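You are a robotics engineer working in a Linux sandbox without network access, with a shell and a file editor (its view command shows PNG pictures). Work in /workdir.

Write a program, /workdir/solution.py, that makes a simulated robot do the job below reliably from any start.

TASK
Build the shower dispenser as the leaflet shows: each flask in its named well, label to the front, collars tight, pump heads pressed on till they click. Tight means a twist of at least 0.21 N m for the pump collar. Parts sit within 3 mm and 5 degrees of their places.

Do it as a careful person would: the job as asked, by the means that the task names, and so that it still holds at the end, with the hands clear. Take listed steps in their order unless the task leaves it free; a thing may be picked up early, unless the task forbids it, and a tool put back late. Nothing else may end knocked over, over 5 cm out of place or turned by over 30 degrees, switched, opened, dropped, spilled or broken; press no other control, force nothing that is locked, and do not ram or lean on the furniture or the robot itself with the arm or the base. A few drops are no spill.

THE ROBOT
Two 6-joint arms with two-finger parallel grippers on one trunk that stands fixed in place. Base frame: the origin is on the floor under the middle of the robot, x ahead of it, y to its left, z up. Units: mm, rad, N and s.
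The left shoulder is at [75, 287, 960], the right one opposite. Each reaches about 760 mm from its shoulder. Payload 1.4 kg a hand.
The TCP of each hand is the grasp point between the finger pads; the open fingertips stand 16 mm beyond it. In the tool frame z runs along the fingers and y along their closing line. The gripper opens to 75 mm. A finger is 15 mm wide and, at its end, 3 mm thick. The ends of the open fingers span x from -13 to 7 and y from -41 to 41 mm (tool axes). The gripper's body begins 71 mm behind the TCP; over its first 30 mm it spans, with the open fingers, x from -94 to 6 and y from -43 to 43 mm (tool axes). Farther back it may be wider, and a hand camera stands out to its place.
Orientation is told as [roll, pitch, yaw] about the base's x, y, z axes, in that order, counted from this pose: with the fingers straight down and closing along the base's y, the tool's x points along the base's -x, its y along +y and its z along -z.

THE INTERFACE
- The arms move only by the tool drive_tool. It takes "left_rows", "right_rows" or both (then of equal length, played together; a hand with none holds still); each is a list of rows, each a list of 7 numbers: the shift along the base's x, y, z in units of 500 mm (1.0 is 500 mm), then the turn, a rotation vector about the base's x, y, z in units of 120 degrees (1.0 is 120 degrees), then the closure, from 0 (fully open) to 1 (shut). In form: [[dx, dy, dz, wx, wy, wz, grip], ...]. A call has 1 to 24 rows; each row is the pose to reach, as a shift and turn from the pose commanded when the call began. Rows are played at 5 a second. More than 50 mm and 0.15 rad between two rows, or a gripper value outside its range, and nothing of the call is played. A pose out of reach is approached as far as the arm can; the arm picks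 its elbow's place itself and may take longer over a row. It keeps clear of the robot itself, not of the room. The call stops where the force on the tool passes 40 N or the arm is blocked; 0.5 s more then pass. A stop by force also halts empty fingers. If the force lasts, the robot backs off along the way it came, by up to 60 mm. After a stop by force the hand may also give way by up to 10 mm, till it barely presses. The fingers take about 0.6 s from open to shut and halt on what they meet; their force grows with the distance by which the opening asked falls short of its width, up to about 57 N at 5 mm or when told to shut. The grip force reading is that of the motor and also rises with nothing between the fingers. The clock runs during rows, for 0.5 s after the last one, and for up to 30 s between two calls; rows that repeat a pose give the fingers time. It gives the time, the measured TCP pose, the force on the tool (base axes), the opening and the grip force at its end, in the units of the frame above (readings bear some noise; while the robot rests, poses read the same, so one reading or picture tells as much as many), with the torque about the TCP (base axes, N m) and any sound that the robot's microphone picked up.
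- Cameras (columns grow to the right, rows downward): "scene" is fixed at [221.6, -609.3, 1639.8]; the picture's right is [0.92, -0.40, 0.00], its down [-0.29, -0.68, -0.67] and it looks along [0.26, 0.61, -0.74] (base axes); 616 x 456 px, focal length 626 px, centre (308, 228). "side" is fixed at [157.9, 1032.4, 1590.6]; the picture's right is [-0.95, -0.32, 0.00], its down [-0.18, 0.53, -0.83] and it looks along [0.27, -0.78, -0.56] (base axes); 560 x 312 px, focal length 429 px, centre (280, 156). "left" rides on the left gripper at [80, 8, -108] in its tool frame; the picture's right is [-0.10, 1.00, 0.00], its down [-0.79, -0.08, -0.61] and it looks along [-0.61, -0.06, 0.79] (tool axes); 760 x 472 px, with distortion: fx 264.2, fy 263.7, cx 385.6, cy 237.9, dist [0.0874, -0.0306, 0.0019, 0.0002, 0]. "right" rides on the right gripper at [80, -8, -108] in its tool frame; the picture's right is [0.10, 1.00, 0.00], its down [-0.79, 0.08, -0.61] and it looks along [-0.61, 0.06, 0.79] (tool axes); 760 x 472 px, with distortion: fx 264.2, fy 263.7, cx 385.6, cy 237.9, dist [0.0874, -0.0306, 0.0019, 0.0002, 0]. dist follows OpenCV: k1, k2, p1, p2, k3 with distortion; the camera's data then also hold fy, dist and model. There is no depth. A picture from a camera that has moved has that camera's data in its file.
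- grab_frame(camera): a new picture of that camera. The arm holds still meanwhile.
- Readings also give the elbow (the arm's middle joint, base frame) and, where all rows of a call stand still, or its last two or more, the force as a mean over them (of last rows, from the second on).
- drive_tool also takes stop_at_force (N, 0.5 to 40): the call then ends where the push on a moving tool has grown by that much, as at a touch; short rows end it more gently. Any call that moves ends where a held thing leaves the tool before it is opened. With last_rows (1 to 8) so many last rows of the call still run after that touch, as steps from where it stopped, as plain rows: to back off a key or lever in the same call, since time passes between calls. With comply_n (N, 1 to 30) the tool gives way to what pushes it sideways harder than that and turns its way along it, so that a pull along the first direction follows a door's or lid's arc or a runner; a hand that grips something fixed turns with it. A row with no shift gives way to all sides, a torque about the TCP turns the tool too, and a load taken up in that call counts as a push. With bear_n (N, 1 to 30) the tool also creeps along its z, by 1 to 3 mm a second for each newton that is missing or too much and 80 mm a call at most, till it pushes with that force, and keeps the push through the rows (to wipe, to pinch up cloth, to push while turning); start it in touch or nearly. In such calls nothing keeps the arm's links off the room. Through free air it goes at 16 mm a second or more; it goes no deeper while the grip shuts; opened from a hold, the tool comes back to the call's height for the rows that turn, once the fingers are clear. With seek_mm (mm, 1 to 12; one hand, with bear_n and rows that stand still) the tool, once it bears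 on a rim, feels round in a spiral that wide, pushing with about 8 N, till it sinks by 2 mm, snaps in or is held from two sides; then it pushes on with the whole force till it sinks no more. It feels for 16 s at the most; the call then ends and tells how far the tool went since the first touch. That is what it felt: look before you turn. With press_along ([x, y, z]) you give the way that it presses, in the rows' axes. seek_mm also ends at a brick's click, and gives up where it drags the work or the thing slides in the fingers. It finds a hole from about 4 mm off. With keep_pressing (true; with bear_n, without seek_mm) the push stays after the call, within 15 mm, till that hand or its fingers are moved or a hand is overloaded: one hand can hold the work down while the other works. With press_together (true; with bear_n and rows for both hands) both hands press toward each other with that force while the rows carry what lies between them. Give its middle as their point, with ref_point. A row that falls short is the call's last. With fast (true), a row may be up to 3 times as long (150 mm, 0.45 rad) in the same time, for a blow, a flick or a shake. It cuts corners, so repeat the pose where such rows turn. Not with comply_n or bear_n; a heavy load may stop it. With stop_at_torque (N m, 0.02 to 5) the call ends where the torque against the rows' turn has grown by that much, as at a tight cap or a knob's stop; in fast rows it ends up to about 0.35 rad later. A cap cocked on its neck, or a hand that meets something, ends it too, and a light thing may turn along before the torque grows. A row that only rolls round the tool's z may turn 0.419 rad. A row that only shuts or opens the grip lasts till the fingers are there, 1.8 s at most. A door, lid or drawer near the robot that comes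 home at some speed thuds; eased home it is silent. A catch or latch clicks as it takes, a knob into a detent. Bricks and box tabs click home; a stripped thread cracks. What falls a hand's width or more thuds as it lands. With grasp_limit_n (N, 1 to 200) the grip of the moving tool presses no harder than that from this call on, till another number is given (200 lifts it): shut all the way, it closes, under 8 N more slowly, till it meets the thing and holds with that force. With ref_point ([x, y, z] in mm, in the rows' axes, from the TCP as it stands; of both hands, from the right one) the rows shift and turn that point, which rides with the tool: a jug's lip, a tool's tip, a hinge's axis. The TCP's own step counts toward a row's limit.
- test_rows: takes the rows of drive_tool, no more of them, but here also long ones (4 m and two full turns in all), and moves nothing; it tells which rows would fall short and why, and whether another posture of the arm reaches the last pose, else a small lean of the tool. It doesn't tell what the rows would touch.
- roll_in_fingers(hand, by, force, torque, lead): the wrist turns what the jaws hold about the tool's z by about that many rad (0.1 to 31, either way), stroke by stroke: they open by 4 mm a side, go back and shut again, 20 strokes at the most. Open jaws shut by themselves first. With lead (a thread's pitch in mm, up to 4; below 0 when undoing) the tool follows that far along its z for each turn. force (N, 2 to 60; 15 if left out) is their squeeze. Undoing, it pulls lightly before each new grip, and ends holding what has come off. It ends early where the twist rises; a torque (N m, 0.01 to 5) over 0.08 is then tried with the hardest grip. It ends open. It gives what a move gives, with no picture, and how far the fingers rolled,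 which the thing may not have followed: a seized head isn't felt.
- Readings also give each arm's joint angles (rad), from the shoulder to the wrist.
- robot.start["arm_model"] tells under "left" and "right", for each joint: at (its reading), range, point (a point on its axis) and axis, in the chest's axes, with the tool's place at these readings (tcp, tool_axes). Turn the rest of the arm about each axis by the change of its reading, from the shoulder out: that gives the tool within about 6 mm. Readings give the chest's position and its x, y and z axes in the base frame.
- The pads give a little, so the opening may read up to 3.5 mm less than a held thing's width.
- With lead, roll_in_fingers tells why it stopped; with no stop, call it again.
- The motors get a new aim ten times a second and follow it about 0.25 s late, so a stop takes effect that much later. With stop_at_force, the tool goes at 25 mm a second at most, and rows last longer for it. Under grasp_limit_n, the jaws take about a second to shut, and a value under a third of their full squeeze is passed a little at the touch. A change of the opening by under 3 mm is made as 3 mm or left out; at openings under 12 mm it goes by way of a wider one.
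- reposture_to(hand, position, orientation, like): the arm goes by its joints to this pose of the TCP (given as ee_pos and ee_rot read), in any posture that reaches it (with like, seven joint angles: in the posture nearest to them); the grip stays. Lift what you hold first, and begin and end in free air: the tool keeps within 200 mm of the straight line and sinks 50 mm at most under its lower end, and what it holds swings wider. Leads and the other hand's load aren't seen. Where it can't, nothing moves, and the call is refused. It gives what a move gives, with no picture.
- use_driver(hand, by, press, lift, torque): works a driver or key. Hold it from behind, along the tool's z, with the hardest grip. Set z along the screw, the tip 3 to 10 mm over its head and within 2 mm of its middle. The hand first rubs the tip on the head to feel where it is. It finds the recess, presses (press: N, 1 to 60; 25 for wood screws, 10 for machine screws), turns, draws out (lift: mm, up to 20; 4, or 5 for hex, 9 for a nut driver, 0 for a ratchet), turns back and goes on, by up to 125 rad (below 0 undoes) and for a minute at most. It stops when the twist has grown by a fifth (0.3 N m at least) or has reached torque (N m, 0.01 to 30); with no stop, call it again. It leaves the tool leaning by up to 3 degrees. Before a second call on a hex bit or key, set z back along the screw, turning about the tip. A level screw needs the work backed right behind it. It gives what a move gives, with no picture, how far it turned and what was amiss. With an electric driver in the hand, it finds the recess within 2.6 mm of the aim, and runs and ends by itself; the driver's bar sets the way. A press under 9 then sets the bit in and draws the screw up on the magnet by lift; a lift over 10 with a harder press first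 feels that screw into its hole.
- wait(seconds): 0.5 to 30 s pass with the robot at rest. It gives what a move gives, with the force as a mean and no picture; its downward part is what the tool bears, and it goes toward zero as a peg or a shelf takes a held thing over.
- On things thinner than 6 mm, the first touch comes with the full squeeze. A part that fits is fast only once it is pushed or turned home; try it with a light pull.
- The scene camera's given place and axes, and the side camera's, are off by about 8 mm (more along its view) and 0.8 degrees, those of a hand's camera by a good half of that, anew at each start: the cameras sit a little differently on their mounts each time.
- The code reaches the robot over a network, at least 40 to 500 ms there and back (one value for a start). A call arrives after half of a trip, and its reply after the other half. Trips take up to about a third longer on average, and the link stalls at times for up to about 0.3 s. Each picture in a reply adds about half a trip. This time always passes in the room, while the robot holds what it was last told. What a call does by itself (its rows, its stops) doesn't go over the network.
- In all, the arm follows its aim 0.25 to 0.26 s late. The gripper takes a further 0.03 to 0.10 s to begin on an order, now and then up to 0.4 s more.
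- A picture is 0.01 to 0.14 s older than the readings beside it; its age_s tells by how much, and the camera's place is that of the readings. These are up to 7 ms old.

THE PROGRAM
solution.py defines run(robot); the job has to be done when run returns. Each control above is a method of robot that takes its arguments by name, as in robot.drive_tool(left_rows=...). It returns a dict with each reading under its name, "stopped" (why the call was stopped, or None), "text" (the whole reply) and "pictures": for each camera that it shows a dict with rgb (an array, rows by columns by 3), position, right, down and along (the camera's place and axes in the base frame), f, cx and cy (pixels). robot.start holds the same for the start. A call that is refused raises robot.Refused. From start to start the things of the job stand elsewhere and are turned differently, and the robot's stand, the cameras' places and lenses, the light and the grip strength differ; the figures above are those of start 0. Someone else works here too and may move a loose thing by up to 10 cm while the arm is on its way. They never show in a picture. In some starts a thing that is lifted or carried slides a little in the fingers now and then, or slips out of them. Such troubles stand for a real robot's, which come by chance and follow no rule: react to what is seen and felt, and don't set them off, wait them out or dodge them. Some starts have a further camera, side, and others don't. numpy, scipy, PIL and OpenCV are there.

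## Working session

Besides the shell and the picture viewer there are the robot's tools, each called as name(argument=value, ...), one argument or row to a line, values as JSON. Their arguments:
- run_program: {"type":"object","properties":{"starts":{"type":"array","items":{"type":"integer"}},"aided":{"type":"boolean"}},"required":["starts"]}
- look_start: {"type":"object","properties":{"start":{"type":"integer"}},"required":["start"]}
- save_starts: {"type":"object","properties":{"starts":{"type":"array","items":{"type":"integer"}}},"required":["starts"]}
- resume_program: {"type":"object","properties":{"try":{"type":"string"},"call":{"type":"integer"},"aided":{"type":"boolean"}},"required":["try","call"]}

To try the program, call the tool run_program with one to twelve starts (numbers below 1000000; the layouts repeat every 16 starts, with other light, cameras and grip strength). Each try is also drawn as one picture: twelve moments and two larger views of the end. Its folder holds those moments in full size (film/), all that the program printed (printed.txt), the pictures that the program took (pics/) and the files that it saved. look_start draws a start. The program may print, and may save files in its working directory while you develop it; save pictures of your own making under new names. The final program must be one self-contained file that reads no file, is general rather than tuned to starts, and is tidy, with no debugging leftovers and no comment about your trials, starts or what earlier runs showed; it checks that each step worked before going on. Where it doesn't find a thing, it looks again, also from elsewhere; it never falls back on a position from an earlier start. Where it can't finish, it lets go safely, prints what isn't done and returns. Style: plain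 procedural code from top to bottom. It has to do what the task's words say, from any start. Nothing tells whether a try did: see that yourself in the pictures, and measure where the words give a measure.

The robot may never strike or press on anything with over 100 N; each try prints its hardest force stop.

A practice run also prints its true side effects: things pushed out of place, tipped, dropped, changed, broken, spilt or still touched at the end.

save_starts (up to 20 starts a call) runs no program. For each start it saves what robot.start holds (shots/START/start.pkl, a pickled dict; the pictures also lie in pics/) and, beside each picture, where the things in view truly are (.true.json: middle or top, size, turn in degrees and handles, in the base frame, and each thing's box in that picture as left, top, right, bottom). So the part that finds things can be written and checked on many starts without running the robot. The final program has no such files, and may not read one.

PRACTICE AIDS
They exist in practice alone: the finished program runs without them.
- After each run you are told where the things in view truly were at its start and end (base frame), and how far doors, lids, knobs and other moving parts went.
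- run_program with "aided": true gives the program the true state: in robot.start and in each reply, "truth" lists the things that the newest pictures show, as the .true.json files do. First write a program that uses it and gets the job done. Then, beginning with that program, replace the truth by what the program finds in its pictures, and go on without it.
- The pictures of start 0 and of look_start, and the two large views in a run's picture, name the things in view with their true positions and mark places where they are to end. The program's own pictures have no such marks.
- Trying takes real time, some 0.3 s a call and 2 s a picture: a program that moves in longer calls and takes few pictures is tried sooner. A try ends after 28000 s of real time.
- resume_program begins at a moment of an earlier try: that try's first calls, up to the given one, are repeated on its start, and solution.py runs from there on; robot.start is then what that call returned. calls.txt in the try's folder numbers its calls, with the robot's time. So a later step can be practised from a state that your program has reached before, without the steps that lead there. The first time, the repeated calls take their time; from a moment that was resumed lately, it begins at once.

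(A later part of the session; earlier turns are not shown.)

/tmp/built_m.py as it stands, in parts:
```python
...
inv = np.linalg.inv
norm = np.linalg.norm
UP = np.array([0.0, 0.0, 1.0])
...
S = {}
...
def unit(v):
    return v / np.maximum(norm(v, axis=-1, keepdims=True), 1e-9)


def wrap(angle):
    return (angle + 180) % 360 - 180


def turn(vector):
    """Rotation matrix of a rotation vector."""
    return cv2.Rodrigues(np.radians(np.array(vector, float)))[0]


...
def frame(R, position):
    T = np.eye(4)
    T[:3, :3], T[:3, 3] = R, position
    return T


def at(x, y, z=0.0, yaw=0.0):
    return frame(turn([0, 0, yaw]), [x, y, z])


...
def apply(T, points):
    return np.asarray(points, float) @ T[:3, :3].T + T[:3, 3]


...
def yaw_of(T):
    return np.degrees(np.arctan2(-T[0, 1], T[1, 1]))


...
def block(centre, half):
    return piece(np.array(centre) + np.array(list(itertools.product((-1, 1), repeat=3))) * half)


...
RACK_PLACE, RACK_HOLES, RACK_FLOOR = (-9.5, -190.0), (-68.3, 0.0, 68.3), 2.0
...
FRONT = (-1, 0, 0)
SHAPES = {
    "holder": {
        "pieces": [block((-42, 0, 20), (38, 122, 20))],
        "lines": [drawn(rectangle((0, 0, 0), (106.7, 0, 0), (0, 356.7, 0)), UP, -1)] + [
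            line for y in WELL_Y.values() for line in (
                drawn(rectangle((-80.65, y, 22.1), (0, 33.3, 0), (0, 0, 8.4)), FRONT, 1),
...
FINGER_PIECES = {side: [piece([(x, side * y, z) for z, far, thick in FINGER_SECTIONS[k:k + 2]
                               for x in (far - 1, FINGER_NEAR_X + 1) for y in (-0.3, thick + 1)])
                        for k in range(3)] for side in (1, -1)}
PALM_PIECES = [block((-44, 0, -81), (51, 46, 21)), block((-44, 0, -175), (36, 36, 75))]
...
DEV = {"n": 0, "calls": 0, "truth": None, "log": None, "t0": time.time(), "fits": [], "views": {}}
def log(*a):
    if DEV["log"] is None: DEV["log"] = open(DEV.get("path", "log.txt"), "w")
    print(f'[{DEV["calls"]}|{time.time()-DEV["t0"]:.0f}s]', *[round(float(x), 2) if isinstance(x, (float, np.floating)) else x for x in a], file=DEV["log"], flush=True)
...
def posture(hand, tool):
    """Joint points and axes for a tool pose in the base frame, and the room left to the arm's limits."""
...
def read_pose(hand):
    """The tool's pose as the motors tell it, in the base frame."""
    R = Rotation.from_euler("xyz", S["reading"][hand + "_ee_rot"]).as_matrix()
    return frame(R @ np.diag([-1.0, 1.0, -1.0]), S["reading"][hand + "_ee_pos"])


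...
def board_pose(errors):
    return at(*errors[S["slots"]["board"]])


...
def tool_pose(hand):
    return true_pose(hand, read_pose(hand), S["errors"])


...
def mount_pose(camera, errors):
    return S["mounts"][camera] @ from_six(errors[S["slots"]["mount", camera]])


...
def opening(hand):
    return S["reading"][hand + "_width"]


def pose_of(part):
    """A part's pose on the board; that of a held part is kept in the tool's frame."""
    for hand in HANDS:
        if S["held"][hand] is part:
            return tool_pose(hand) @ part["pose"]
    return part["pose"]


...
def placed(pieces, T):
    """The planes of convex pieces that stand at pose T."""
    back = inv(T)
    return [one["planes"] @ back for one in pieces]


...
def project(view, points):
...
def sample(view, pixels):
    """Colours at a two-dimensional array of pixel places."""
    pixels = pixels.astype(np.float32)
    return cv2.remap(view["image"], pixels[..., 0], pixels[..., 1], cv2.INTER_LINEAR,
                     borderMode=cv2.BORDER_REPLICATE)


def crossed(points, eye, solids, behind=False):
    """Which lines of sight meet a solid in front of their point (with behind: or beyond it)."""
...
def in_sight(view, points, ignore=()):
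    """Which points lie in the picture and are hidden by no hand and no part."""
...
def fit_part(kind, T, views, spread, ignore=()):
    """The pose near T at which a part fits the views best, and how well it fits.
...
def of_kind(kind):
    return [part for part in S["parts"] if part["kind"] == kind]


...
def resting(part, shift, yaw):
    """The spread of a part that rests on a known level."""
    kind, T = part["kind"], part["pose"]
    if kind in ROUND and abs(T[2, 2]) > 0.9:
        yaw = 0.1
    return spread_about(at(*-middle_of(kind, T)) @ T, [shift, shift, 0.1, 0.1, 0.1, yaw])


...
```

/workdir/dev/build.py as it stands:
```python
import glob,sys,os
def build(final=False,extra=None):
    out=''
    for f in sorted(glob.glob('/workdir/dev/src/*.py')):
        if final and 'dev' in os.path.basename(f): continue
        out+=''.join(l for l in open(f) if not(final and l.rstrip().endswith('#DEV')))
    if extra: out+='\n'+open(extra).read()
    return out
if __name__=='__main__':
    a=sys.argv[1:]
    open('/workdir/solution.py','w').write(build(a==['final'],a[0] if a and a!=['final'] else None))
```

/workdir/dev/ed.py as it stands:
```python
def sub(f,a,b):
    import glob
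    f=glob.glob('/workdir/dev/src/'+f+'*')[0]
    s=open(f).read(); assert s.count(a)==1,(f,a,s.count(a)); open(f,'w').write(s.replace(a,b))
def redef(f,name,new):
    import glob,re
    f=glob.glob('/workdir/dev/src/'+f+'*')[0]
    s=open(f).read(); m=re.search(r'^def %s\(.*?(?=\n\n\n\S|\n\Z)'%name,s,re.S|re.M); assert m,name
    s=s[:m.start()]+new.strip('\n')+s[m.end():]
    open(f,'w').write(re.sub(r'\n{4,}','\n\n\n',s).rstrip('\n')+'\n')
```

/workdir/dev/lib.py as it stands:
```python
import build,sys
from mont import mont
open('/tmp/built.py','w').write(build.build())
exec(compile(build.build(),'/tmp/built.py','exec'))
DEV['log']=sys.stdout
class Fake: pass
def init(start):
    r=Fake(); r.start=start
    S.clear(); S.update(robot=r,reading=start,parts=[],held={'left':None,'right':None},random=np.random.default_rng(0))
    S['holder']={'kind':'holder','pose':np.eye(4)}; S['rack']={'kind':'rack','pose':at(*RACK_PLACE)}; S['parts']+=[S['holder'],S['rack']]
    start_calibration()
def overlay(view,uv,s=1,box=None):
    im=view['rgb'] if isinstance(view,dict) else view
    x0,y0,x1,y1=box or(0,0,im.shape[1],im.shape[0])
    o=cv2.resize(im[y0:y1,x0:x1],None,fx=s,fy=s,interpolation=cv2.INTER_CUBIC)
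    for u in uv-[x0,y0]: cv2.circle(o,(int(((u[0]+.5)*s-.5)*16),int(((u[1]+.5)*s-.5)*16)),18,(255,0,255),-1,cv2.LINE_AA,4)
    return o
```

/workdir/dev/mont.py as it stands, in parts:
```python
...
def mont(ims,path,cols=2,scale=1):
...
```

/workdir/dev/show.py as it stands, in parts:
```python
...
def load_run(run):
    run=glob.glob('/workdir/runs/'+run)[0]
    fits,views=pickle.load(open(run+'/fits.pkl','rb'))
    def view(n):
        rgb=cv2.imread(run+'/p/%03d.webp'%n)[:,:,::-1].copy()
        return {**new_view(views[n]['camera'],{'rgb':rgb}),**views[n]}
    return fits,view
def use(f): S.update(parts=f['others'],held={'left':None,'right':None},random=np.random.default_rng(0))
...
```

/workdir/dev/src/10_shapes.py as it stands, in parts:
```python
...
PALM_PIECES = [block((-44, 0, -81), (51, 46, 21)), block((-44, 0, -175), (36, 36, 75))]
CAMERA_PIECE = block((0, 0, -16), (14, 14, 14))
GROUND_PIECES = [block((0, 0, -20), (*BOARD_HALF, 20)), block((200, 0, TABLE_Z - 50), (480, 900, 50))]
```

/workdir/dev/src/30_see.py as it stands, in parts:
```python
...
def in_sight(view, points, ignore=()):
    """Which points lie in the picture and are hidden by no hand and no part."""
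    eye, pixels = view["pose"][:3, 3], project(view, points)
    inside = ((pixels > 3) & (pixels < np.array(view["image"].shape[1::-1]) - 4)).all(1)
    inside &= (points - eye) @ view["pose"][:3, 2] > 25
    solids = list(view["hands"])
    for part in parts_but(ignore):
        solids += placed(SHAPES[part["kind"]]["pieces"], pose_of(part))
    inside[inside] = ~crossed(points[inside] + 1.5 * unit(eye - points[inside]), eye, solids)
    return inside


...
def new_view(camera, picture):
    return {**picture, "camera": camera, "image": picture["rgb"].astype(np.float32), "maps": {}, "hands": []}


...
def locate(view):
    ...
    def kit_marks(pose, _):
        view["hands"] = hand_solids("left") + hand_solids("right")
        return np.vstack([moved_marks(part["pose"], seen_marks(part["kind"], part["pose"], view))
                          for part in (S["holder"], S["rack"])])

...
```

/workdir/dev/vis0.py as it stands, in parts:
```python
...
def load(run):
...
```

View /workdir/runs/014_start24/film.png

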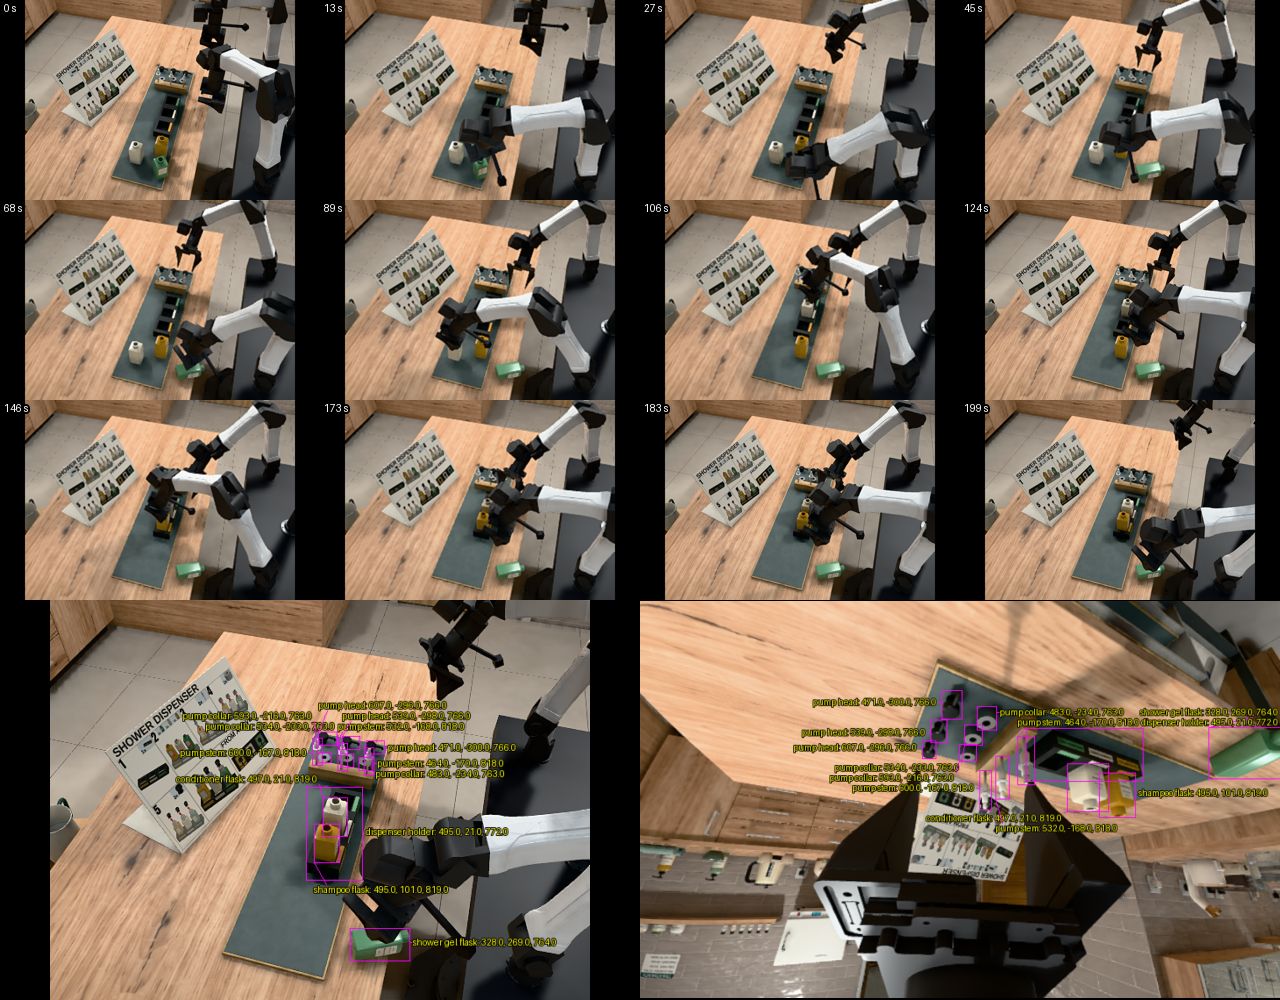

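```bash
cd /workdir/dev && ./seg 014_start24 31 41 | cut -c1-260; echo ...; ./seg 014_start24 60 66 | cut -c1-420; echo ...; ./seg 014_start24 92 100 | cut -c1-420; python - <<'E'
import pickle,numpy as np
rec=pickle.load(open('/workdir/runs/014_start24/rec.pkl','rb'))
for k in 63,64,93,94: print(k,rec[k][2]['left_joint angles'],rec[k][2]['left_ee_pos'],rec[k][2]['left_ee_rot'])
m=rec[0][2]['arm_model']['left']; print(m['range'])
E
```

```text
[31] l 2 [-170.9 284.3 193.9] 0.3 18.6 lag [1 -0.2 0.9 0.2] F [-1,0.5,1.1] Tz 0.03 w 74.9 0 
[34] search flask [(-203,253,12,-154,90,0.52),(-203,253,12,-154,90,0.49),(-203,253,12,-154,90,0.46),(-186,262,12,26,90,0.45),(-203,253,12,-154,90,0.44)]
[34] watch left [-203.46 253.07 12.45] -38.69 50 180 0
[35] l 6 [-212.7 250.3 74.9] -38.8 19.7 lag [-0.1 0.2 0.3 0.1] F [-0.3,0.2,1.5] Tz 0.01 w 74.9 0 
[36] watch left [-203.46 253.07 12.45] 21.19 50 180 0
[37] l 9 [-203.7 243.2 75.2] 20.8 19.9 lag [0.5 -0.6 -0.2 -0.3] F [-1,0.3,0.5] Tz -0.02 w 74.9 0 
[38] fit#11 flask [21,22] dx [0.1 4.5 -0.7 3.6 -0 0] -> [-149.5 279.1 12.4 -51.3 -25.5 -153.6] 0.4
[38] fit#12 flask [21,22] dx [0 2.7 0.5 3.4 0 -0] -> [-237.5 235.2 12.5 51.2 25.7 26.6] 0.35
[38] fit#13 flask [21,22] dx [0 -16.2 3.9 -11.6 0 -0] -> [-237.5 235.2 12.5 51.2 25.7 26.6] 0.35
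[38] fit#14 flask [21,22] dx [0.1 -5.3 1.7 -11.4 -0 -0] -> [-149.5 279.1 12.4 -51.3 -25.5 -153.6] 0.4
[38] fit#15 flask [21,22] dx [0 -1 -0.1 -0.8 0 0] -> [-247.5 273.1 12.5 57.3 0.8 0.8] 0.16
[38] fit#16 flask [21,22] dx [0 -0.2 -0 -0 0 1.7] -> [-215.3 246.9 -12 0 0 31.7] 0.18
[38] fit#17 flask [21,22] dx [-0 -0.9 0.8 0.1 0 -0] -> [-178.5 167.9 12.5 0.1 57.3 89.9] 0.21
[38] fit#18 flask [21,22] dx [0 27.7 -0.4 18.5 -0 0] -> [-144.9 281.5 12.5 -51.3 -25.6 -153.5] 0.28
[38] fit#19 flask [21,22] dx [-0 -9.6 -0.9 -7.7 0 -0] -> [-182.7 183.8 12.5 7.3 56.8 82.7] 0.15
[38] fit#20 flask [21,22] dx [0 0 0.7 -0.1 -0 0] -> [-227.4 317.4 12.5 0.1 -57.3 -89.9] 0.13
[38] fit#21 flask [21,22] dx [-0.8 0.4 -0 0 -0 4.5] -> [-195.2 247.5 -12 -0 -0 4.5] 0.15
[38] fit#22 flask [21,22] dx [0.9 -0.4 -0 0 0 3.1] -> [-226.5 238.4 -12 0 0 48.1] 0.14
[38] fit#23 flask [21,22] dx [0 -5.1 3.2 -7.5 -0 0] -> [-169.9 281.3 12.5 -7.5 -56.8 -97.5] 0.16
[38] fit#24 flask [21,22] dx [0 -1.7 1.2 -1.4 0 0] -> [-254.8 311.3 12.5 29.9 -48.9 -58.6] 0.14
[38] search flask [(-202,253,12,-154,90,0.37),(-185,262,12,27,90,0.34),(-202,253,12,-154,90,0.29),(-185,262,12,27,90,0.27),(-198,255,12,-153,90,0.21)]
[38] tint [-0.37 -0.33]
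[38] grip left shower gel flask -inf
[38] grip left conditioner flask 39.71
[38] TAKE conditioner left -1 30
[39] l 12 [-5.1 255.8 138.6] -0.2 29.7 lag [-0.9 -0.3 1.5 0.3] F [0.6,0.5,0.7] Tz 0.02 w 74.9 0 
[40] l 1 [-5.6 256.1 137.9] -0.5 29.7 lag [-1.4 0 0.8 0] F [0.3,0,-0.1] Tz 0.03 w 66.9 0 
[41] fit#25 flask [23] dx [0.7 0.2 0 0 -0 0.3] -> [30.8 255.1 0.1 -0.1 -0 -0.5] 0.51
...
[60] l 6 [-67.3 -1.1 162.7] -0.5 26 lag [0.6 -0 -0.4 -0.1] F [2.8,-2.8,1.1] Tz 0.03 w 60.5 0 
[62] fit#29 flask [29,30] dx [0.3 -0 -1.5 0.2 -0.2 -0.5] -> [-39.7 -0 8.4 -0.2 -0.2 -0.5] 0.59
[62] SITS flask [0.29 -0.02 0.44 0.23 -0.17 -0.52] [([-40,0.4,67],-1,0)]
[62] CHECKPOINT fit the shampoo flask call 62
[62] grip left shower gel flask 15.55
[62] TAKE shower gel left -154 45
[63] l 24 [-241.6 199.7 71.7] -140 31.3 lag [0.5 0.4 0.2 0] F [-0.5,-1.1,0.8] Tz 0.02 w 60.5 0 
[64] l 3 [-243.3 200.6 71.1] -141 32.2 lag [21 -21.4 9.4 11.8] F [0.6,-0.4,0.5] Tz -0.03 w 60.5 0 ["left hand out of reach,approached as far as the arm can: row 1 (row 1: the arm would meet the robot's body; short by 9 mm and 0.105 rad)"]
[64] TROUBLE the left hand stopped short (out of reach)
[64] CHECKPOINT fit the shampoo flask call 64
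[65] watch left [-20 250 60] 0 42 330 0
[66] l 24 [-148.4 241.1 215.7] -6.6 28.3 lag [0.2 1.2 -0.3 -0.1] F [1.2,0.6,-0.1] Tz 0.01 w 60.5 0 
...
[93] fit#35 flask [38,39] dx [0.3 0.4 -0.3 0 -0.3 -0.9] -> [-39.7 80.4 7.9 -0.3 -0 -0.9] 0.53
[93] SITS flask [0.3 0.45 -0.1 0.01 -0.33 -0.88] [([-39.2,80.4,67],0,0)]
[93] CHECKPOINT fit the shower gel flask call 93
[93] grip left shower gel flask -inf
[93] grip right shower gel flask -inf
[93] TURN left flask 1 -49.41 89.97 to [-60 250 0] 30 0.0
[93] TAKE shower gel left -154 45
[94] l 24 [-245.1 208.7 69.4] -139.2 33.1 lag [6.2 -3.9 1.6 4.5] F [0.2,-0.6,-0.1] Tz -0.06 w 61.4 0 ["left hand out of reach,approached as far as the arm can: row 24 (row 24: the arm would meet the robot's body; short by 9 mm and 0.105 rad)"]
[94] TROUBLE the left hand stopped short (out of reach)
[94] CHECKPOINT fit the shower gel flask call 94
[95] watch left [-20 250 60] 0 42 330 0
[96] l 24 [-144.3 241.8 223.4] -0.2 28 lag [0.2 0.2 1.1 -0.2] F [-0.7,-0.6,-1] Tz -0.04 w 61.4 0 
[97] l 1 [-144 241.7 223.5] -0.3 28.1 lag [0.5 0.1 1.2 -0.3] F [-0.5,0.1,0.3] Tz 0 w 74.9 0 
[100] fit#36 flask [40,41,42] dx [-0.1 -0 0.1 0 0 0] -> [-150.6 279.1 12.4 -51.4 -25.2 -35.9] 0.72
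[100] grip left shower gel flask -inf
[100] grip right shower gel flask -inf
[100] TROUBLE no flask can be gripped so that it goes in
[100] CHECKPOINT fit the shower gel flask call 100
63 [0.911, 0.106, 0.0, 2.642, 0.311, 2.145, -1.511] [289.7, 211.9, 829.8] [0.136, 0.566, -2.358]
64 [0.923, 0.113, 0.0, 2.653, 0.3, 2.164, -1.515] [288.0, 212.7, 829.3] [0.126, 0.585, -2.379]Traceback (most recent call last):
  File "<stdin>", line 3, in <module>
KeyError: 'left_joint angles'
```

```bash
cd /workdir/dev && grep -E " cal |watch" ../runs/014_start26/log.txt | sed -n '8,40p' | ./lg | cut -c1-120 | tail -16; cat mont.py; cat > /tmp/x.py <<'E'
import sys; sys.path.insert(0,'/workdir/dev')
from lib import *
ims=[cv2.imread('/workdir/runs/014_start%d/p/%03d.webp'%a)[::-1,::-1,::-1].copy() for a in [(26,13),(26,16),(26,19),(20,7),(20,10),(18,7)]]
mont(ims,'/workdir/v/a.png',2)
E
python /tmp/x.py
```

```text
[15] cal scene pic 14 0 [0.1 -0.2 -0 -0 -0 -0] 0.77
[16] cal side pic 15 0 [0.2 -0.4 -0.3 -0 -0 -0] 0.69
[16] watch right [-10 -275 30] -40 42 300 0
[18] cal right pic 16 0 [-0.4 -0.1 0.2 -0.2 -0.1 -0.1] 0.73
[19] cal scene pic 17 0 [0.1 -0.1 -0 -0 -0 -0] 0.78
[20] cal side pic 18 0 [0.1 -0.3 -0.2 -0 -0 -0] 0.68
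[20] watch right [-10 -275 30] 60 42 300 0
[22] cal right pic 19 0 [0.7 -0.2 0.3 -0.4 -0 -0] 0.56
[23] cal scene pic 20 0 [0.1 -0.1 -0 -0 -0 -0] 0.77
[24] cal side pic 21 0 [0.2 -0.3 -0.2 -0 -0 0] 0.69
[27] cal left pic 22 0 [0 1.8 -0.4 -0.3 0.1 -0.2] 0.77
[29] cal left pic 23 0 [-0.5 0.1 0.4 -0 -0.1 -0] 0.73
[35] watch right [-40 0 60] 64.79 15 300 18
[38] cal left pic 24 0 [0.1 -0.6 1.9 0 0 0.4] 0.63
[39] cal right pic 25 0 [-0.6 0.6 -0.4 0.4 0.2 0.1] 0.72
[49] cal left pic 26 0 [0.9 -0.2 1.1 0.1 0.2 0.1] 0.68
import cv2,numpy as np
def mont(ims,path,cols=2,scale=1):
    ims=[cv2.resize(i,None,fx=scale,fy=scale,interpolation=cv2.INTER_CUBIC if scale>1 else cv2.INTER_AREA) if scale!=1 else i for i in ims]
    H=max(i.shape[0] for i in ims);W=max(i.shape[1] for i in ims)
    rows=(len(ims)+cols-1)//cols
    o=np.zeros((rows*H,cols*W,3),np.uint8)
    for k,i in enumerate(ims):
        if i.ndim==2: i=np.dstack([i]*3)
        o[k//cols*H:k//cols*H+i.shape[0],k%cols*W:k%cols*W+i.shape[1]]=i
    cv2.imwrite(path,o[:,:,::-1])
```

View /workdir/v/a.png

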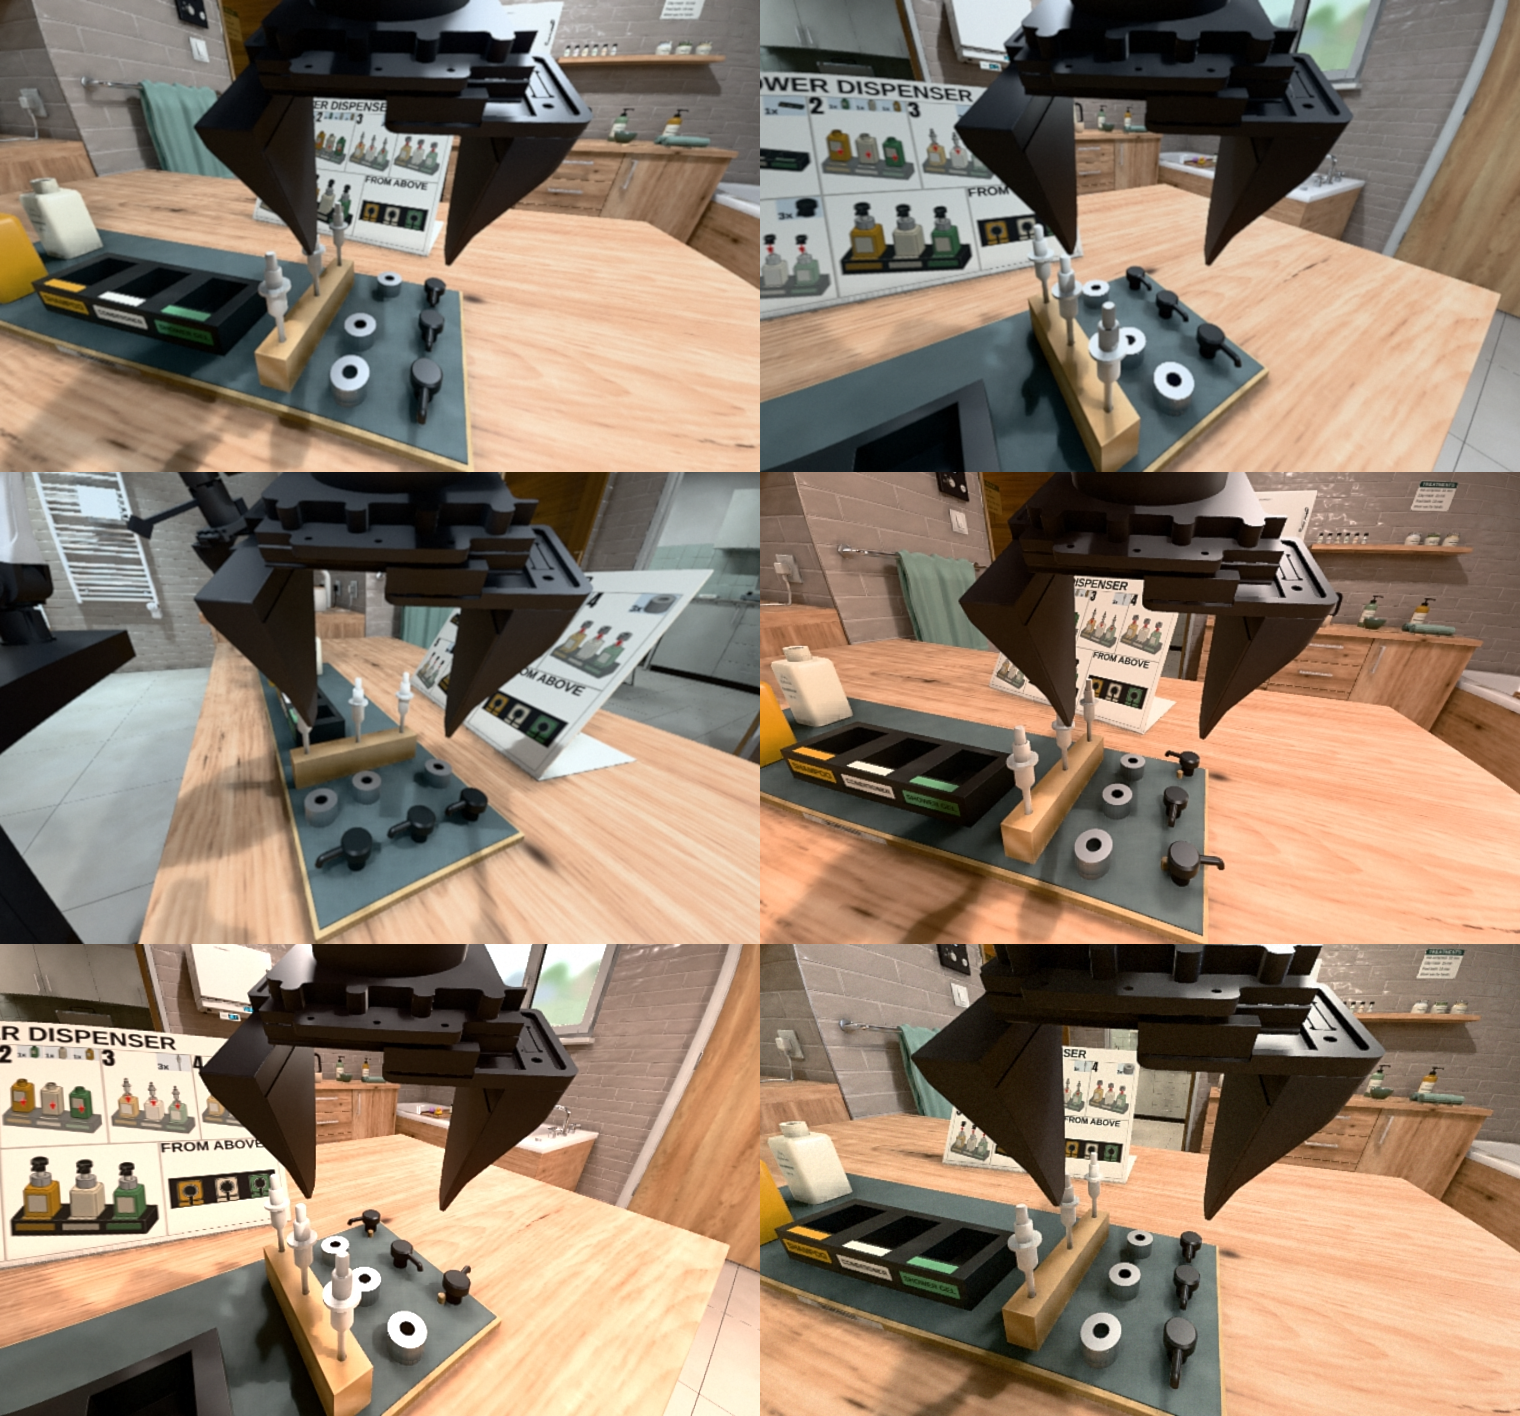

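```bash
cd /workdir/dev && cat > data.py <<'E'
from show import *
def truth_at(rec,n):
    """true parts (board frame) at picture n"""
    out={}; B=None
    for name,kw,r in rec:
        for t in r.get('truth') or []:
            if 'board' in t['name']: B=at(*t['centre'][:2],752,t['yaw']+90)
        if any(p.get('n')==n for p in r['pictures'].values()):
            return [(t['name'].split()[-1],inv(B)@at(*t['centre'],t['yaw']+90)@at(11.5*('head' in t['name']),0)) for t in r['truth']]
def supply_views(run):
    fits,view=load_run(run); rec=pickle.load(open(glob.glob('/workdir/runs/'+run)[0]+'/rec.pkl','rb'))
    sets=[f['views'] for f in fits if f['kind']=='rack' and f['call']<30]
    return [[view(n) for n in s] for s in sets],truth_at(rec,sets[0][0])
def blank():
    holder,rack={"kind": "holder", "pose": np.eye(4)}, {"kind": "rack", "pose": at(*RACK_PLACE)}
    S.update(parts=[holder,rack],holder=holder,rack=rack,held={'left':None,'right':None},random=np.random.default_rng(0))
RUNS=[os.path.basename(d) for d in sorted(glob.glob('/workdir/runs/01[24]_start*'))]
E
cat > /tmp/x.py <<'E'
import sys; sys.path.insert(0,'/workdir/dev')
from data import *
DEV['log']=open('/tmp/l.txt','w')
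for run in RUNS:
    sets,tr=supply_views(run); blank(); s=run[:3]+'/'+run[9:]
    S['parts']+=[{'kind':k,'pose':at(*T[:2,3],2*(k=='stem'),yaw_of(T))} for k,T in tr if k in('stem','collar','head')]
    for k in 'stem','collar','head':
        s+=' | '+k[0]
        for p in of_kind(k):
            s+=' '+'/'.join('%02d'%(100*fit_part(k,p['pose'],[v],resting(p,1.5,2),[p])[1]) for v in sets[0])
    print(s)
E
python /tmp/x.py
```

```text
012/11 | s 46/04/59 33/24/63 57/42/66 | c 38/03/73 51/26/68 58/08/68 | h 46/41/71 66/72/74 76/63/72
012/13 | s 47/00/00 48/55/00 43/62/49 | c 32/50/68 43/53/70 57/52/64 | h 43/69/59 55/73/66 69/67/69
012/16 | s 48/51/00 49/56/11 53/45/53 | c 34/64/00 40/62/00 52/56/64 | h 49/70/72 51/76/70 65/74/72
012/17 | s 48/00/51 46/00/43 54/58/35 | c 35/57/67 50/55/65 62/57/65 | h 48/71/56 58/71/58 73/65/53
012/18 | s 52/54/07 42/55/49 57/59/39 | c 35/59/07 52/54/00 60/53/70 | h 49/69/29 58/72/43 75/74/61
012/19 | s 41/00/53 38/50/54 45/61/48 | c 31/61/46 39/61/40 55/62/42 | h 43/72/64 46/73/65 63/71/49
012/22 | s 51/50/50 43/52/70 50/46/70 | c 36/59/66 47/59/69 59/61/68 | h 46/70/76 65/69/67 72/62/71
012/23 | s 51/00/00 41/59/00 63/57/51 | c 38/64/65 50/65/65 62/62/65 | h 51/60/59 50/69/56 73/77/59
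012/25 | s 44/50/00 43/45/46 30/00/43 | c 35/63/00 42/60/48 55/34/51 | h 54/65/00 51/59/46 63/28/53
012/4 | s 53/38/54 47/48/46 59/52/62 | c 39/46/62 53/58/63 65/65/70 | h 46/61/74 68/53/45 72/66/59
012/5 | s 40/24/53 32/51/61 33/40/59 | c 36/16/61 36/40/58 49/40/64 | h 55/69/64 52/60/75 50/55/64
012/8 | s 48/52/29 52/50/42 54/38/35 | c 40/58/63 43/64/65 60/71/76 | h 54/73/48 58/72/50 68/72/49
014/18 | s 51/54/06 42/55/51 58/59/39 | c 33/58/07 50/53/00 60/53/71 | h 49/69/23 54/72/44 76/74/61
014/20 | s 49/00/00 48/19/19 49/16/26 | c 41/00/00 52/09/00 59/14/23 | h 48/00/19 69/59/42 68/35/31
014/21 | s 42/53/66 42/49/64 40/46/61 | c 36/72/69 42/70/73 52/64/68 | h 55/68/69 64/71/67 64/71/72
014/24 | s 46/58/00 38/42/54 48/44/55 | c 35/56/22 39/62/61 44/62/64 | h 43/57/72 51/59/68 64/57/76
014/26 | s 44/00/00 35/00/00 54/12/13 | c 31/00/00 40/00/00 52/08/06 | h 44/00/00 53/00/00 63/18/24
014/27 | s 49/00/43 42/56/43 51/61/39 | c 37/65/50 51/65/47 61/62/55 | h 44/70/69 64/75/57 71/67/64
014/28 | s 43/00/00 37/65/65 59/62/63 | c 34/62/71 47/63/77 51/59/75 | h 58/72/75 64/72/74 72/69/69
014/30 | s 34/52/57 30/42/53 39/56/56 | c 27/50/59 43/47/62 41/48/73 | h 36/74/68 48/71/64 52/76/60
014/31 | s 41/49/47 33/52/43 38/47/46 | c 30/60/50 41/60/58 54/59/56 | h 41/72/53 49/68/48 66/72/57
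014/33 | s 44/58/00 39/47/00 46/48/53 | c 35/59/60 43/51/62 53/54/64 | h 48/74/63 54/72/66 69/68/61
014/4 | s 51/38/54 46/48/46 62/52/62 | c 39/47/62 51/58/63 59/65/70 | h 48/61/74 68/53/46 71/66/59
014/5 | s 42/28/51 35/52/61 36/40/58 | c 37/11/60 37/57/57 49/41/63 | h 56/68/65 53/60/75 51/55/65
```

```bash
cd /workdir/dev && python - <<'E'
from ed import *
sub('10','''CAMERA_PIECE =''','''LINK_PIECE = block((0, 0, 130), (42, 42, 175))
CAMERA_PIECE =''')
redef('20','hand_solids','''
def arm_solids(hand):
    """The solids of an arm and its hand, which may hide things from a camera."""
    T, (points, axes, _) = tool_pose(hand), posture(hand, read_pose(hand))
    solids = placed(PALM_PIECES, T) + placed([CAMERA_PIECE], T @ mount_pose(hand, S["errors"]))
    for side, pieces in FINGER_PIECES.items():
        solids += placed(pieces, T @ at(0, side * opening(hand) / 2))
    for j in 1, 2:
        along = unit(points[j + 1] - points[j])
        link = frame(np.column_stack([np.cross(axes[j], along), axes[j], along]), points[j])
        solids += placed([LINK_PIECE], inv(board_pose(S["errors"])) @ link)
    return solids
''')
E
sed -i 's/hand_solids/arm_solids/g; s/view\["hands"\]/view["arms"]/g; s/"hands": \[\]/"arms": []/; s/and the hands. solids at that moment/and the arms'"'"' solids at that moment/' src/*.py
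sed -i "s/return {\*\*new_view(views\[n\]\['camera'\],{'rgb':rgb}),\*\*views\[n\]}/return {**new_view(views[n]['camera'],{'rgb':rgb}),'arms':views[n].get('hands'),**views[n]}/" show.py
cat > /tmp/x.py <<'E'
import sys; sys.path.insert(0,'/workdir/dev')
from data import *
def spout_signs(view, head):
    T=pose_of(head); eye=apply(inv(T),view["pose"][:3,3])
    ways=np.array([turn([0,0,yaw])@FRONT for yaw in range(0,360,5)])[:,None]
    line=ways*np.linspace(17,33,7)[:,None]+22*UP
    across=unit(np.cross(ways,line-eye))
    points=line[:,:,None]+across[:,:,None]*np.array([-6,-1.2,1.2,6])[:,None]
    flat=points.reshape(-1,3)
    shown=in_sight(view,apply(T,flat),[head])&~crossed(flat,eye,[one["planes"] for one in SHAPES["head"]["pieces"][:2]],True)
    pixels=project(view,apply(T,points))
    light=np.log(sample(view,pixels.reshape(-1,4,2)).sum(2)+30).reshape(72,7,4)
    dark=light[...,[0,3]].min(2)-light[...,1:3].mean(2)
    scale=min(view['f']/norm(eye),1.0)
    return scale*(np.clip(dark-0.08,-0.1,0.3)*shown.reshape(72,7,4).all(2)).mean(1)
if __name__=='__main__':
  for run in sys.argv[1:]:
    fits,view=load_run(run); print(run)
    for i,f in enumerate(fits):
        if f['kind']=='head' and f['match']>.3 and f['call']<620:
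            use(f); s=''
            for n in f['views']:
                v=view(n); e=spout_signs(v,{'kind':'head','pose':f['T']}); k=6+e[6:-5].argmax()
                s+='  %s %.2f / %.2f@%d'%(v['camera'][:2],e[0],e[k],wrap(5*k))
            print('  ',i,f['call'],f['T'][:3,3].round().astype(int),'H' if f['held'] else ' ',s)
E
cp /tmp/x.py t_spout.py; python /tmp/x.py 014_start18 014_start26 | head -70
```

```text
014_start18
   36 174 [  74 -321    0]     ri 0.00 / -0.03@-180  sc 0.04 / -0.03@-40  si 0.09 / 0.04@135
   37 174 [   5 -320    0]     ri -0.01 / 0.10@-175  sc 0.03 / -0.01@175  si 0.00 / 0.00@-170
   38 174 [ -63 -321    0]     ri 0.08 / 0.13@170  sc -0.03 / 0.07@-180  si 0.00 / 0.00@30
   51 191 [  74 -321    0]     ri 0.00 / -0.02@140  sc 0.05 / -0.03@-65  si 0.09 / 0.03@135
   52 191 [   5 -320    0]     ri -0.01 / 0.09@-175  sc 0.03 / -0.01@-70  si 0.00 / 0.00@30
   53 191 [ -63 -321    0]     ri 0.08 / 0.07@170  sc -0.03 / 0.08@-180  si 0.00 / 0.00@30
   120 478 [  72 -320    0]     ri 0.11 / 0.00@30
   121 481 [  71 -322    0]     ri -0.04 / 0.03@-105
   122 489 [-36  82 169] H   ri -0.03 / 0.01@-30  le 0.00 / 0.00@30
   123 492 [-40  80 172] H   ri -0.02 / 0.02@-55  le -0.01 / 0.02@175
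   126 497 [-38  80 156] H   ri -0.04 / 0.00@30  le 0.00 / 0.02@-75
   127 505 [-39  81 144]     le 0.26 / 0.00@115  ri 0.21 / 0.06@70
   128 508 [   5 -320    0]     ri 0.00 / 0.09@40
   129 510 [   5 -322    0]     ri 0.00 / 0.00@30
   130 517 [-39   4 173] H   ri 0.04 / 0.05@-30  le 0.14 / 0.23@170
   131 520 [-39   1 171] H   ri -0.01 / 0.09@70  le 0.17 / 0.07@155
   134 525 [-37   0 161] H   ri 0.04 / 0.08@90  le 0.17 / 0.03@-90
   135 531 [-36   0 161] H   ri 0.03 / 0.10@70  le 0.17 / 0.05@-90
   136 537 [-34   3 162] H   ri -0.01 / 0.11@-30  le 0.17 / 0.05@-90
   137 543 [-34  -1 162] H   ri 0.03 / 0.11@70  le 0.17 / 0.06@-90
   138 549 [-35   3 162] H   ri 0.04 / 0.11@80  le 0.17 / 0.03@-85
   139 557 [-37   0 157] H   ri 0.04 / 0.08@100  le 0.13 / 0.05@-90
   140 566 [-39   1 146]     le 0.24 / 0.00@-95  ri 0.00 / 0.09@165
   141 569 [ -63 -321    0]     ri -0.08 / 0.17@175
   142 571 [ -63 -320    0]     ri -0.07 / 0.13@175
   143 576 [ -53 -264   53] H   ri 0.00 / 0.12@135
   144 584 [ -55 -265    0]     ri -0.06 / 0.05@-180
   145 587 [ -54 -265    0]     ri -0.07 / 0.21@170
   146 589 [ -54 -265    0]     ri -0.07 / 0.17@170
   147 597 [-38 -81 173] H   ri -0.04 / 0.13@60  le -0.08 / 0.20@55
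   150 602 [-39 -79 155] H   ri 0.00 / 0.17@75  le -0.05 / 0.15@-180
   151 611 [-39 -79 145]     le -0.08 / 0.19@-170  ri -0.06 / 0.18@-80
014_start26
   14 20 [   6 -321    0]     ri 0.19 / 0.08@-170  sc 0.00 / 0.00@30  si 0.00 / 0.00@30
   21 24 [   5 -320    0]     ri -0.09 / 0.11@165  sc 0.00 / 0.00@30  si 0.00 / 0.00@30
   22 24 [ -63 -320    0]     ri -0.09 / 0.05@150  sc 0.00 / 0.00@30  si 0.00 / 0.00@60
   202 212 [   6 -321    0]     ri -0.01 / 0.09@-175  sc 0.11 / 0.02@-170  si 0.06 / 0.00@-90
   203 212 [ -63 -321    0]     ri -0.05 / 0.10@-175  sc 0.10 / 0.00@-170  si 0.06 / 0.00@-175
   296 369 [   6 -321    0]     ri -0.01 / 0.09@-175  sc 0.12 / 0.01@-65  si 0.06 / 0.00@-90
   297 369 [ -63 -321    0]     ri -0.05 / 0.09@-175  sc 0.10 / 0.02@-70  si 0.06 / 0.00@-175
```

```bash
cd /workdir/dev && PAD=20 python show.py 014_start18:121,122,128,130,140 014_start26:21 && python - <<'E'
import cv2
im=cv2.imread('/workdir/v/a.png'); cv2.imwrite('/workdir/v/a.png',((im/255.)**.7*255).astype('uint8'))
E
```

```text
(no output)
```

View /workdir/v/a.png

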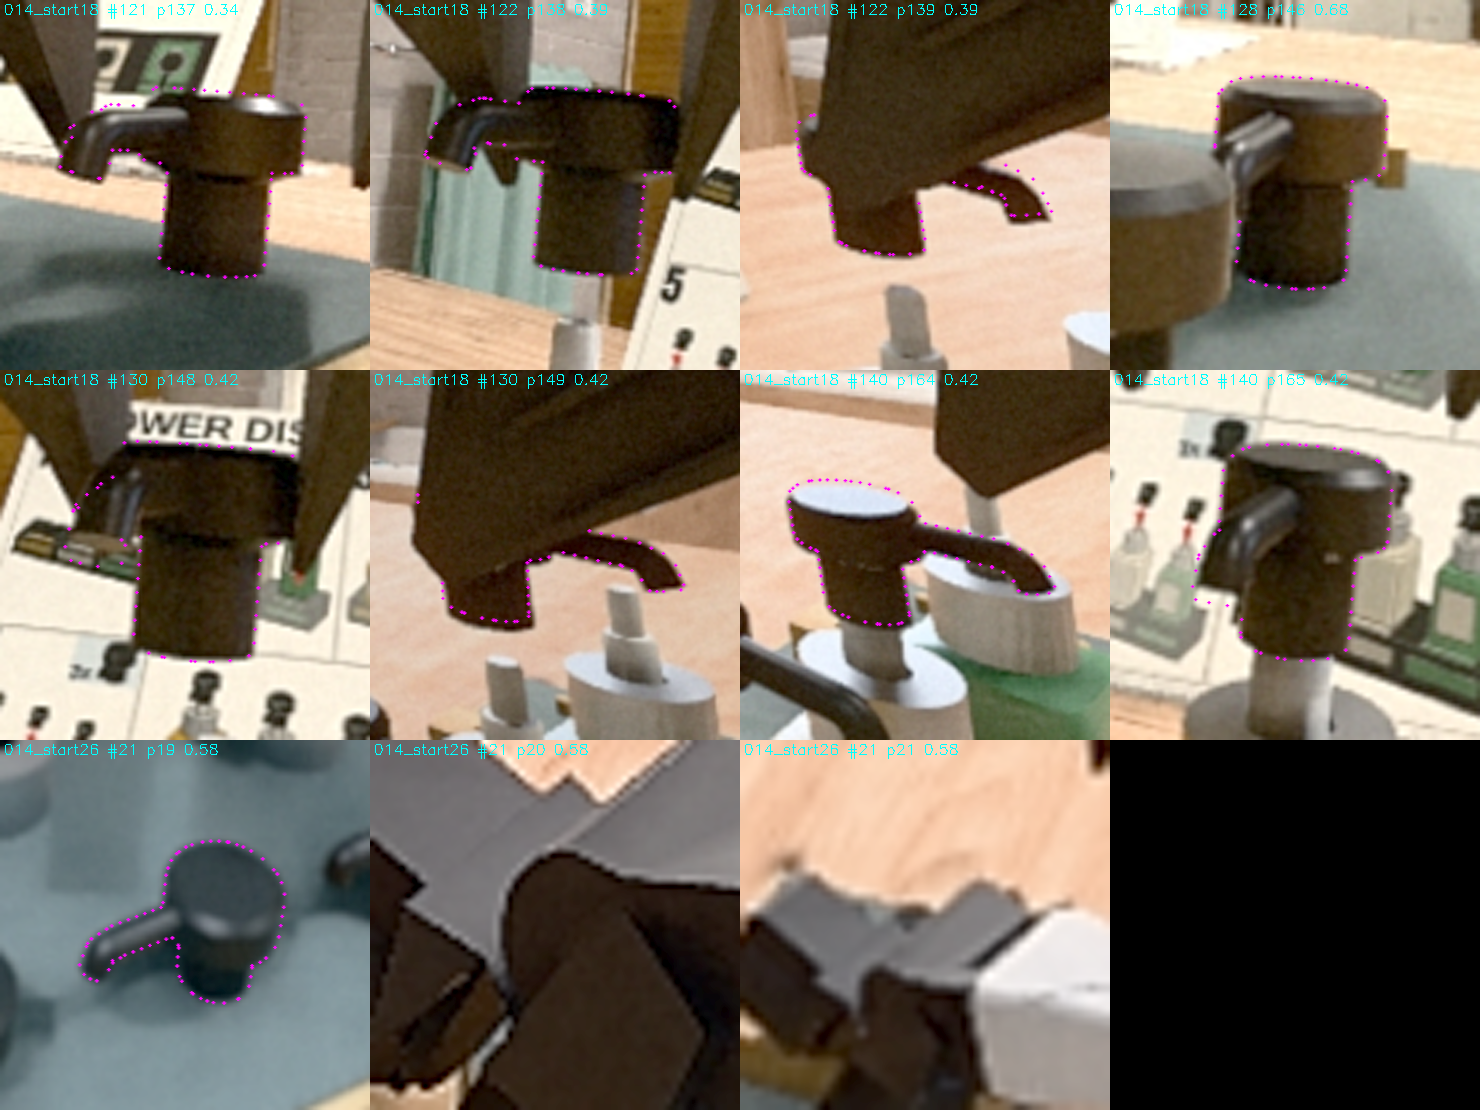

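```bash
cd /workdir/dev && cat > t_spout.py <<'E'
import sys; sys.path.insert(0,'/workdir/dev')
from data import *
DEV['quiet']=True
for run in sys.argv[1:]:
    fits,view=load_run(run); s=run+':'; last=None
    for i,f in enumerate(fits):
        if f['kind']=='head' and f['match']>.28 and f['call']<760:
            use(f); vs=[view(n) for n in f['views']]
            tag='H' if f['held'] else 'S' if f['T'][2,3]>100 else 't' if len(vs)==1 else 'w'
            if tag=='H' and last=='H': continue
            last=tag
            r=[fit_part('head',f['T']@at(0,0,0,y),vs,[.3,.3,.3,.1,.1,10]) for y in range(0,360,30)]
            o=max([(m,yaw_of(inv(f['T'])@T)) for T,m in r if abs(yaw_of(inv(f['T'])@T))>20])
            s+=' %s%d/%d'%(tag,100*r[0][1],100*o[0])+('@%d!'%o[1] if o[0]>r[0][1] else '')
    print(s,flush=True)
E
python t_spout.py 014_start18 014_start20 014_start4 014_start5 014_start21 > /tmp/a.txt & python t_spout.py 014_start26 014_start27 014_start28 014_start30 014_start31 014_start33 > /tmp/b.txt; wait; cat /tmp/a.txt /tmp/b.txt
```

```text
014_start18: w72/55 w66/54 w56/61@179! w72/57 w66/54 w53/60@-179! t68/69@-151! t46/49@-171! H39/43@29! S45/39 t68/71@24! t58/61@-179! H43/47@158! S42/34 t39/57@178! t40/54@176! H42/49@176! t37/49@175! t48/67@175! t48/67@31! H39/56@156! S47/65@174!
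014_start20: w68/62 w56/48 w69/55 w56/47 w38/52@134! t39/53@136! t49/59@-119! H30/32@28! S33/41@159! w32/32@173! w68/66 w60/43 w65/54 w37/45@172! w67/57 w72/58 w68/56 w71/58 w67/57 w72/59
014_start4: t59/65@30! t56/53 H40/47@150! S44/40 t65/62 t58/59@-34! H68/67 t47/49@141! t49/44 t36/39@-122! H38/40@-178! S58/48 t55/43 t60/51 H56/51 S51/40
014_start5: t58/56 t48/47 H40/46@145! S42/39 t69/67 t54/50 H49/53@179! S54/44 t64/52 t63/58 H57/48 S61/47
014_start21: t62/58 t55/53 H38/48@39! S46/35 t60/52 t65/64 H51/45 S52/44 t70/60 t68/63 H62/51 S57/45
014_start26: w62/58 w57/47 w56/45 w57/51 w53/48 w58/53 w55/50 w70/51 t49/46 t47/42 H38/43@90! S42/36 t61/57 t62/62 H45/42 S65/54 t70/60 t64/61 H60/46 S60/48
014_start27: t66/63 t55/51 H33/37@149! S48/49@-55! t75/71 t69/62 H50/51@178! S50/42 t64/58 t55/53 H55/46 S73/60
014_start28: t69/68 t64/62 H42/46@91! S56/50 t75/70 t72/71 H46/46@153! S72/59 t65/65 t48/47 H60/52 S51/48
014_start30: t45/47@-147! t49/47 H35/48@41! S44/36 t53/50 t58/53 H47/45 S60/49 t56/50 t57/48 H64/55 S66/54
014_start31: w71/49 w59/48 w56/46 t60/58 t46/42 H42/51@27! S39/32 t60/56 t65/61 H41/44@-133! S57/50 t62/56 t65/59 H64/60 S66/56
014_start33: t59/57 t49/48 H48/56@26! S48/41 t62/52 t42/39 H40/48@-176! S49/37 t74/72 t71/71 H55/52 S65/54
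```

```bash
cd /workdir/dev && cat st.py | head -30; python st.py 014
```

```text
import re,sys,glob
for f in sorted(glob.glob('/workdir/runs/%s_*/log.txt'%sys.argv[1])):
    out=''
    for l in open(f):
        if 'CHECKPOINT' in l: out+=' | '+(l.split()[-3][:2] if 'fit' in l else l.split()[2][:2].upper())
        m=re.search(r'LEFT ([-0-9.]+)',l)
        if m: out+=' %.0f'%float(m.group(1))
        m=re.search(r'SITS collar \[\s*\S+\s+\S+\s+(\S+)',l)
        if m: out+='>%.0f'%float(m.group(1))
        if 'TROUBLE' in l: out+=' !'
    print(f.split('/')[-2][9:],out)
18  | FI | FI | fl -1 | fl 0 | fl 0 | st 78 -1 | st -1 | st 0 | co ! | co ! | co 5>-0 | co 10 10 7>0 | co 6>0 | TI | TI | TI | he 2 | he 7 7 8 8 8 3 | he 1 | EN
20  | FI | FI | fl 0 | fl -1 | fl -1 | st -0 | st -0 | st -1 | co 8 8>0 | co 10 5>-0 | co 6>0 | TI | TI | TI | he 1 ! | he ! | he ! | he ! | he ! | he ! | EN
21  | FI | FI | fl 1 | fl 0 | fl 0 | st -3 | st -0 | st -1 | co 13 11 11 10 11 10 11 11 ! | co 12 11 10 10 10 7>1 | co 6>0 | co 6>0 | TI | TI | TI | he 3 | he 1 | he 1 | EN
24  | FI | FI | fl ! | fl 2 | fl ! | fl -0 | fl ! | fl ! | fl ! | fl ! | fl ! | fl ! | EN
26  | FI | FI | fl 1 | fl -1 | fl 0 | st ! | st -0 | st -1 | st -0 | co ! | co 5>-1 | co 6>0 | co 5>0 | TI | TI | TI | he 2 | he 3 | he 1 | EN
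27  | FI | FI | fl 0 | fl 0 | fl 0 | st -3 | st -0 | st -0 | co 13 8>0 | co 10 6>-0 | co 10 10 8 10 10 10 7>-0 | TI | TI | TI | he 8 2 | he 3 | he 1 | EN
28  | FI | FI | fl -1 | fl -0 | fl -0 | st 0 | st -0 | st -0 | co 3>1 | co 6>0 | co 5>0 | TI | TI | TI | he 2 | he 1 | he 2 | EN
30  | FI | FI | fl 0 | fl -1 | fl -0 | st 1 | st -1 | st -0 | co 4>0 | co 6>0 | co 10 10 10 8>1 | TI | TI | TI | he 3 | he 2 | he 2 | EN
31  | FI | FI | fl 0 | fl 1 | fl -0 | st -1 | st -2 | st -2 | co 10 11 11 10 10 10 10 10 ! | co 22 11 8 10 10 11 10 10 ! | co 5>0 | co 11 6>0 | co 10 9 8 9 10 9 10 10 ! | co 9 6>0 | TI | TI | TI | he 2 | he 3 | he 5 5 5 5 5 -3 | EN
33  | FI | FI | fl 26 0 | fl -0 | fl -0 | st 74 -0 | st -1 | st 0 | co 12 11 8 10 11 11 10 10 ! | co 21 7>-0 | co 6>0 | co 7>0 | TI | TI | TI | he 3 | he 2 | he 1 | EN
4  | FI | FI | fl 1 | fl -0 | fl -0 | st 0 | st -0 | st -0 | co 9 10 10 10 10 8 7>1 | co 5>0 | co 7>0 | TI | TI | TI | he 2 | he 2 | he 2 | EN
5  | FI | FI | fl 2 | fl -0 | fl 1 | st -3 | st -1 | st -1 | co 6>0 | co 4>0 | co 6>0 | TI | TI | TI | he 2 | he 2 | he 1 | EN
```

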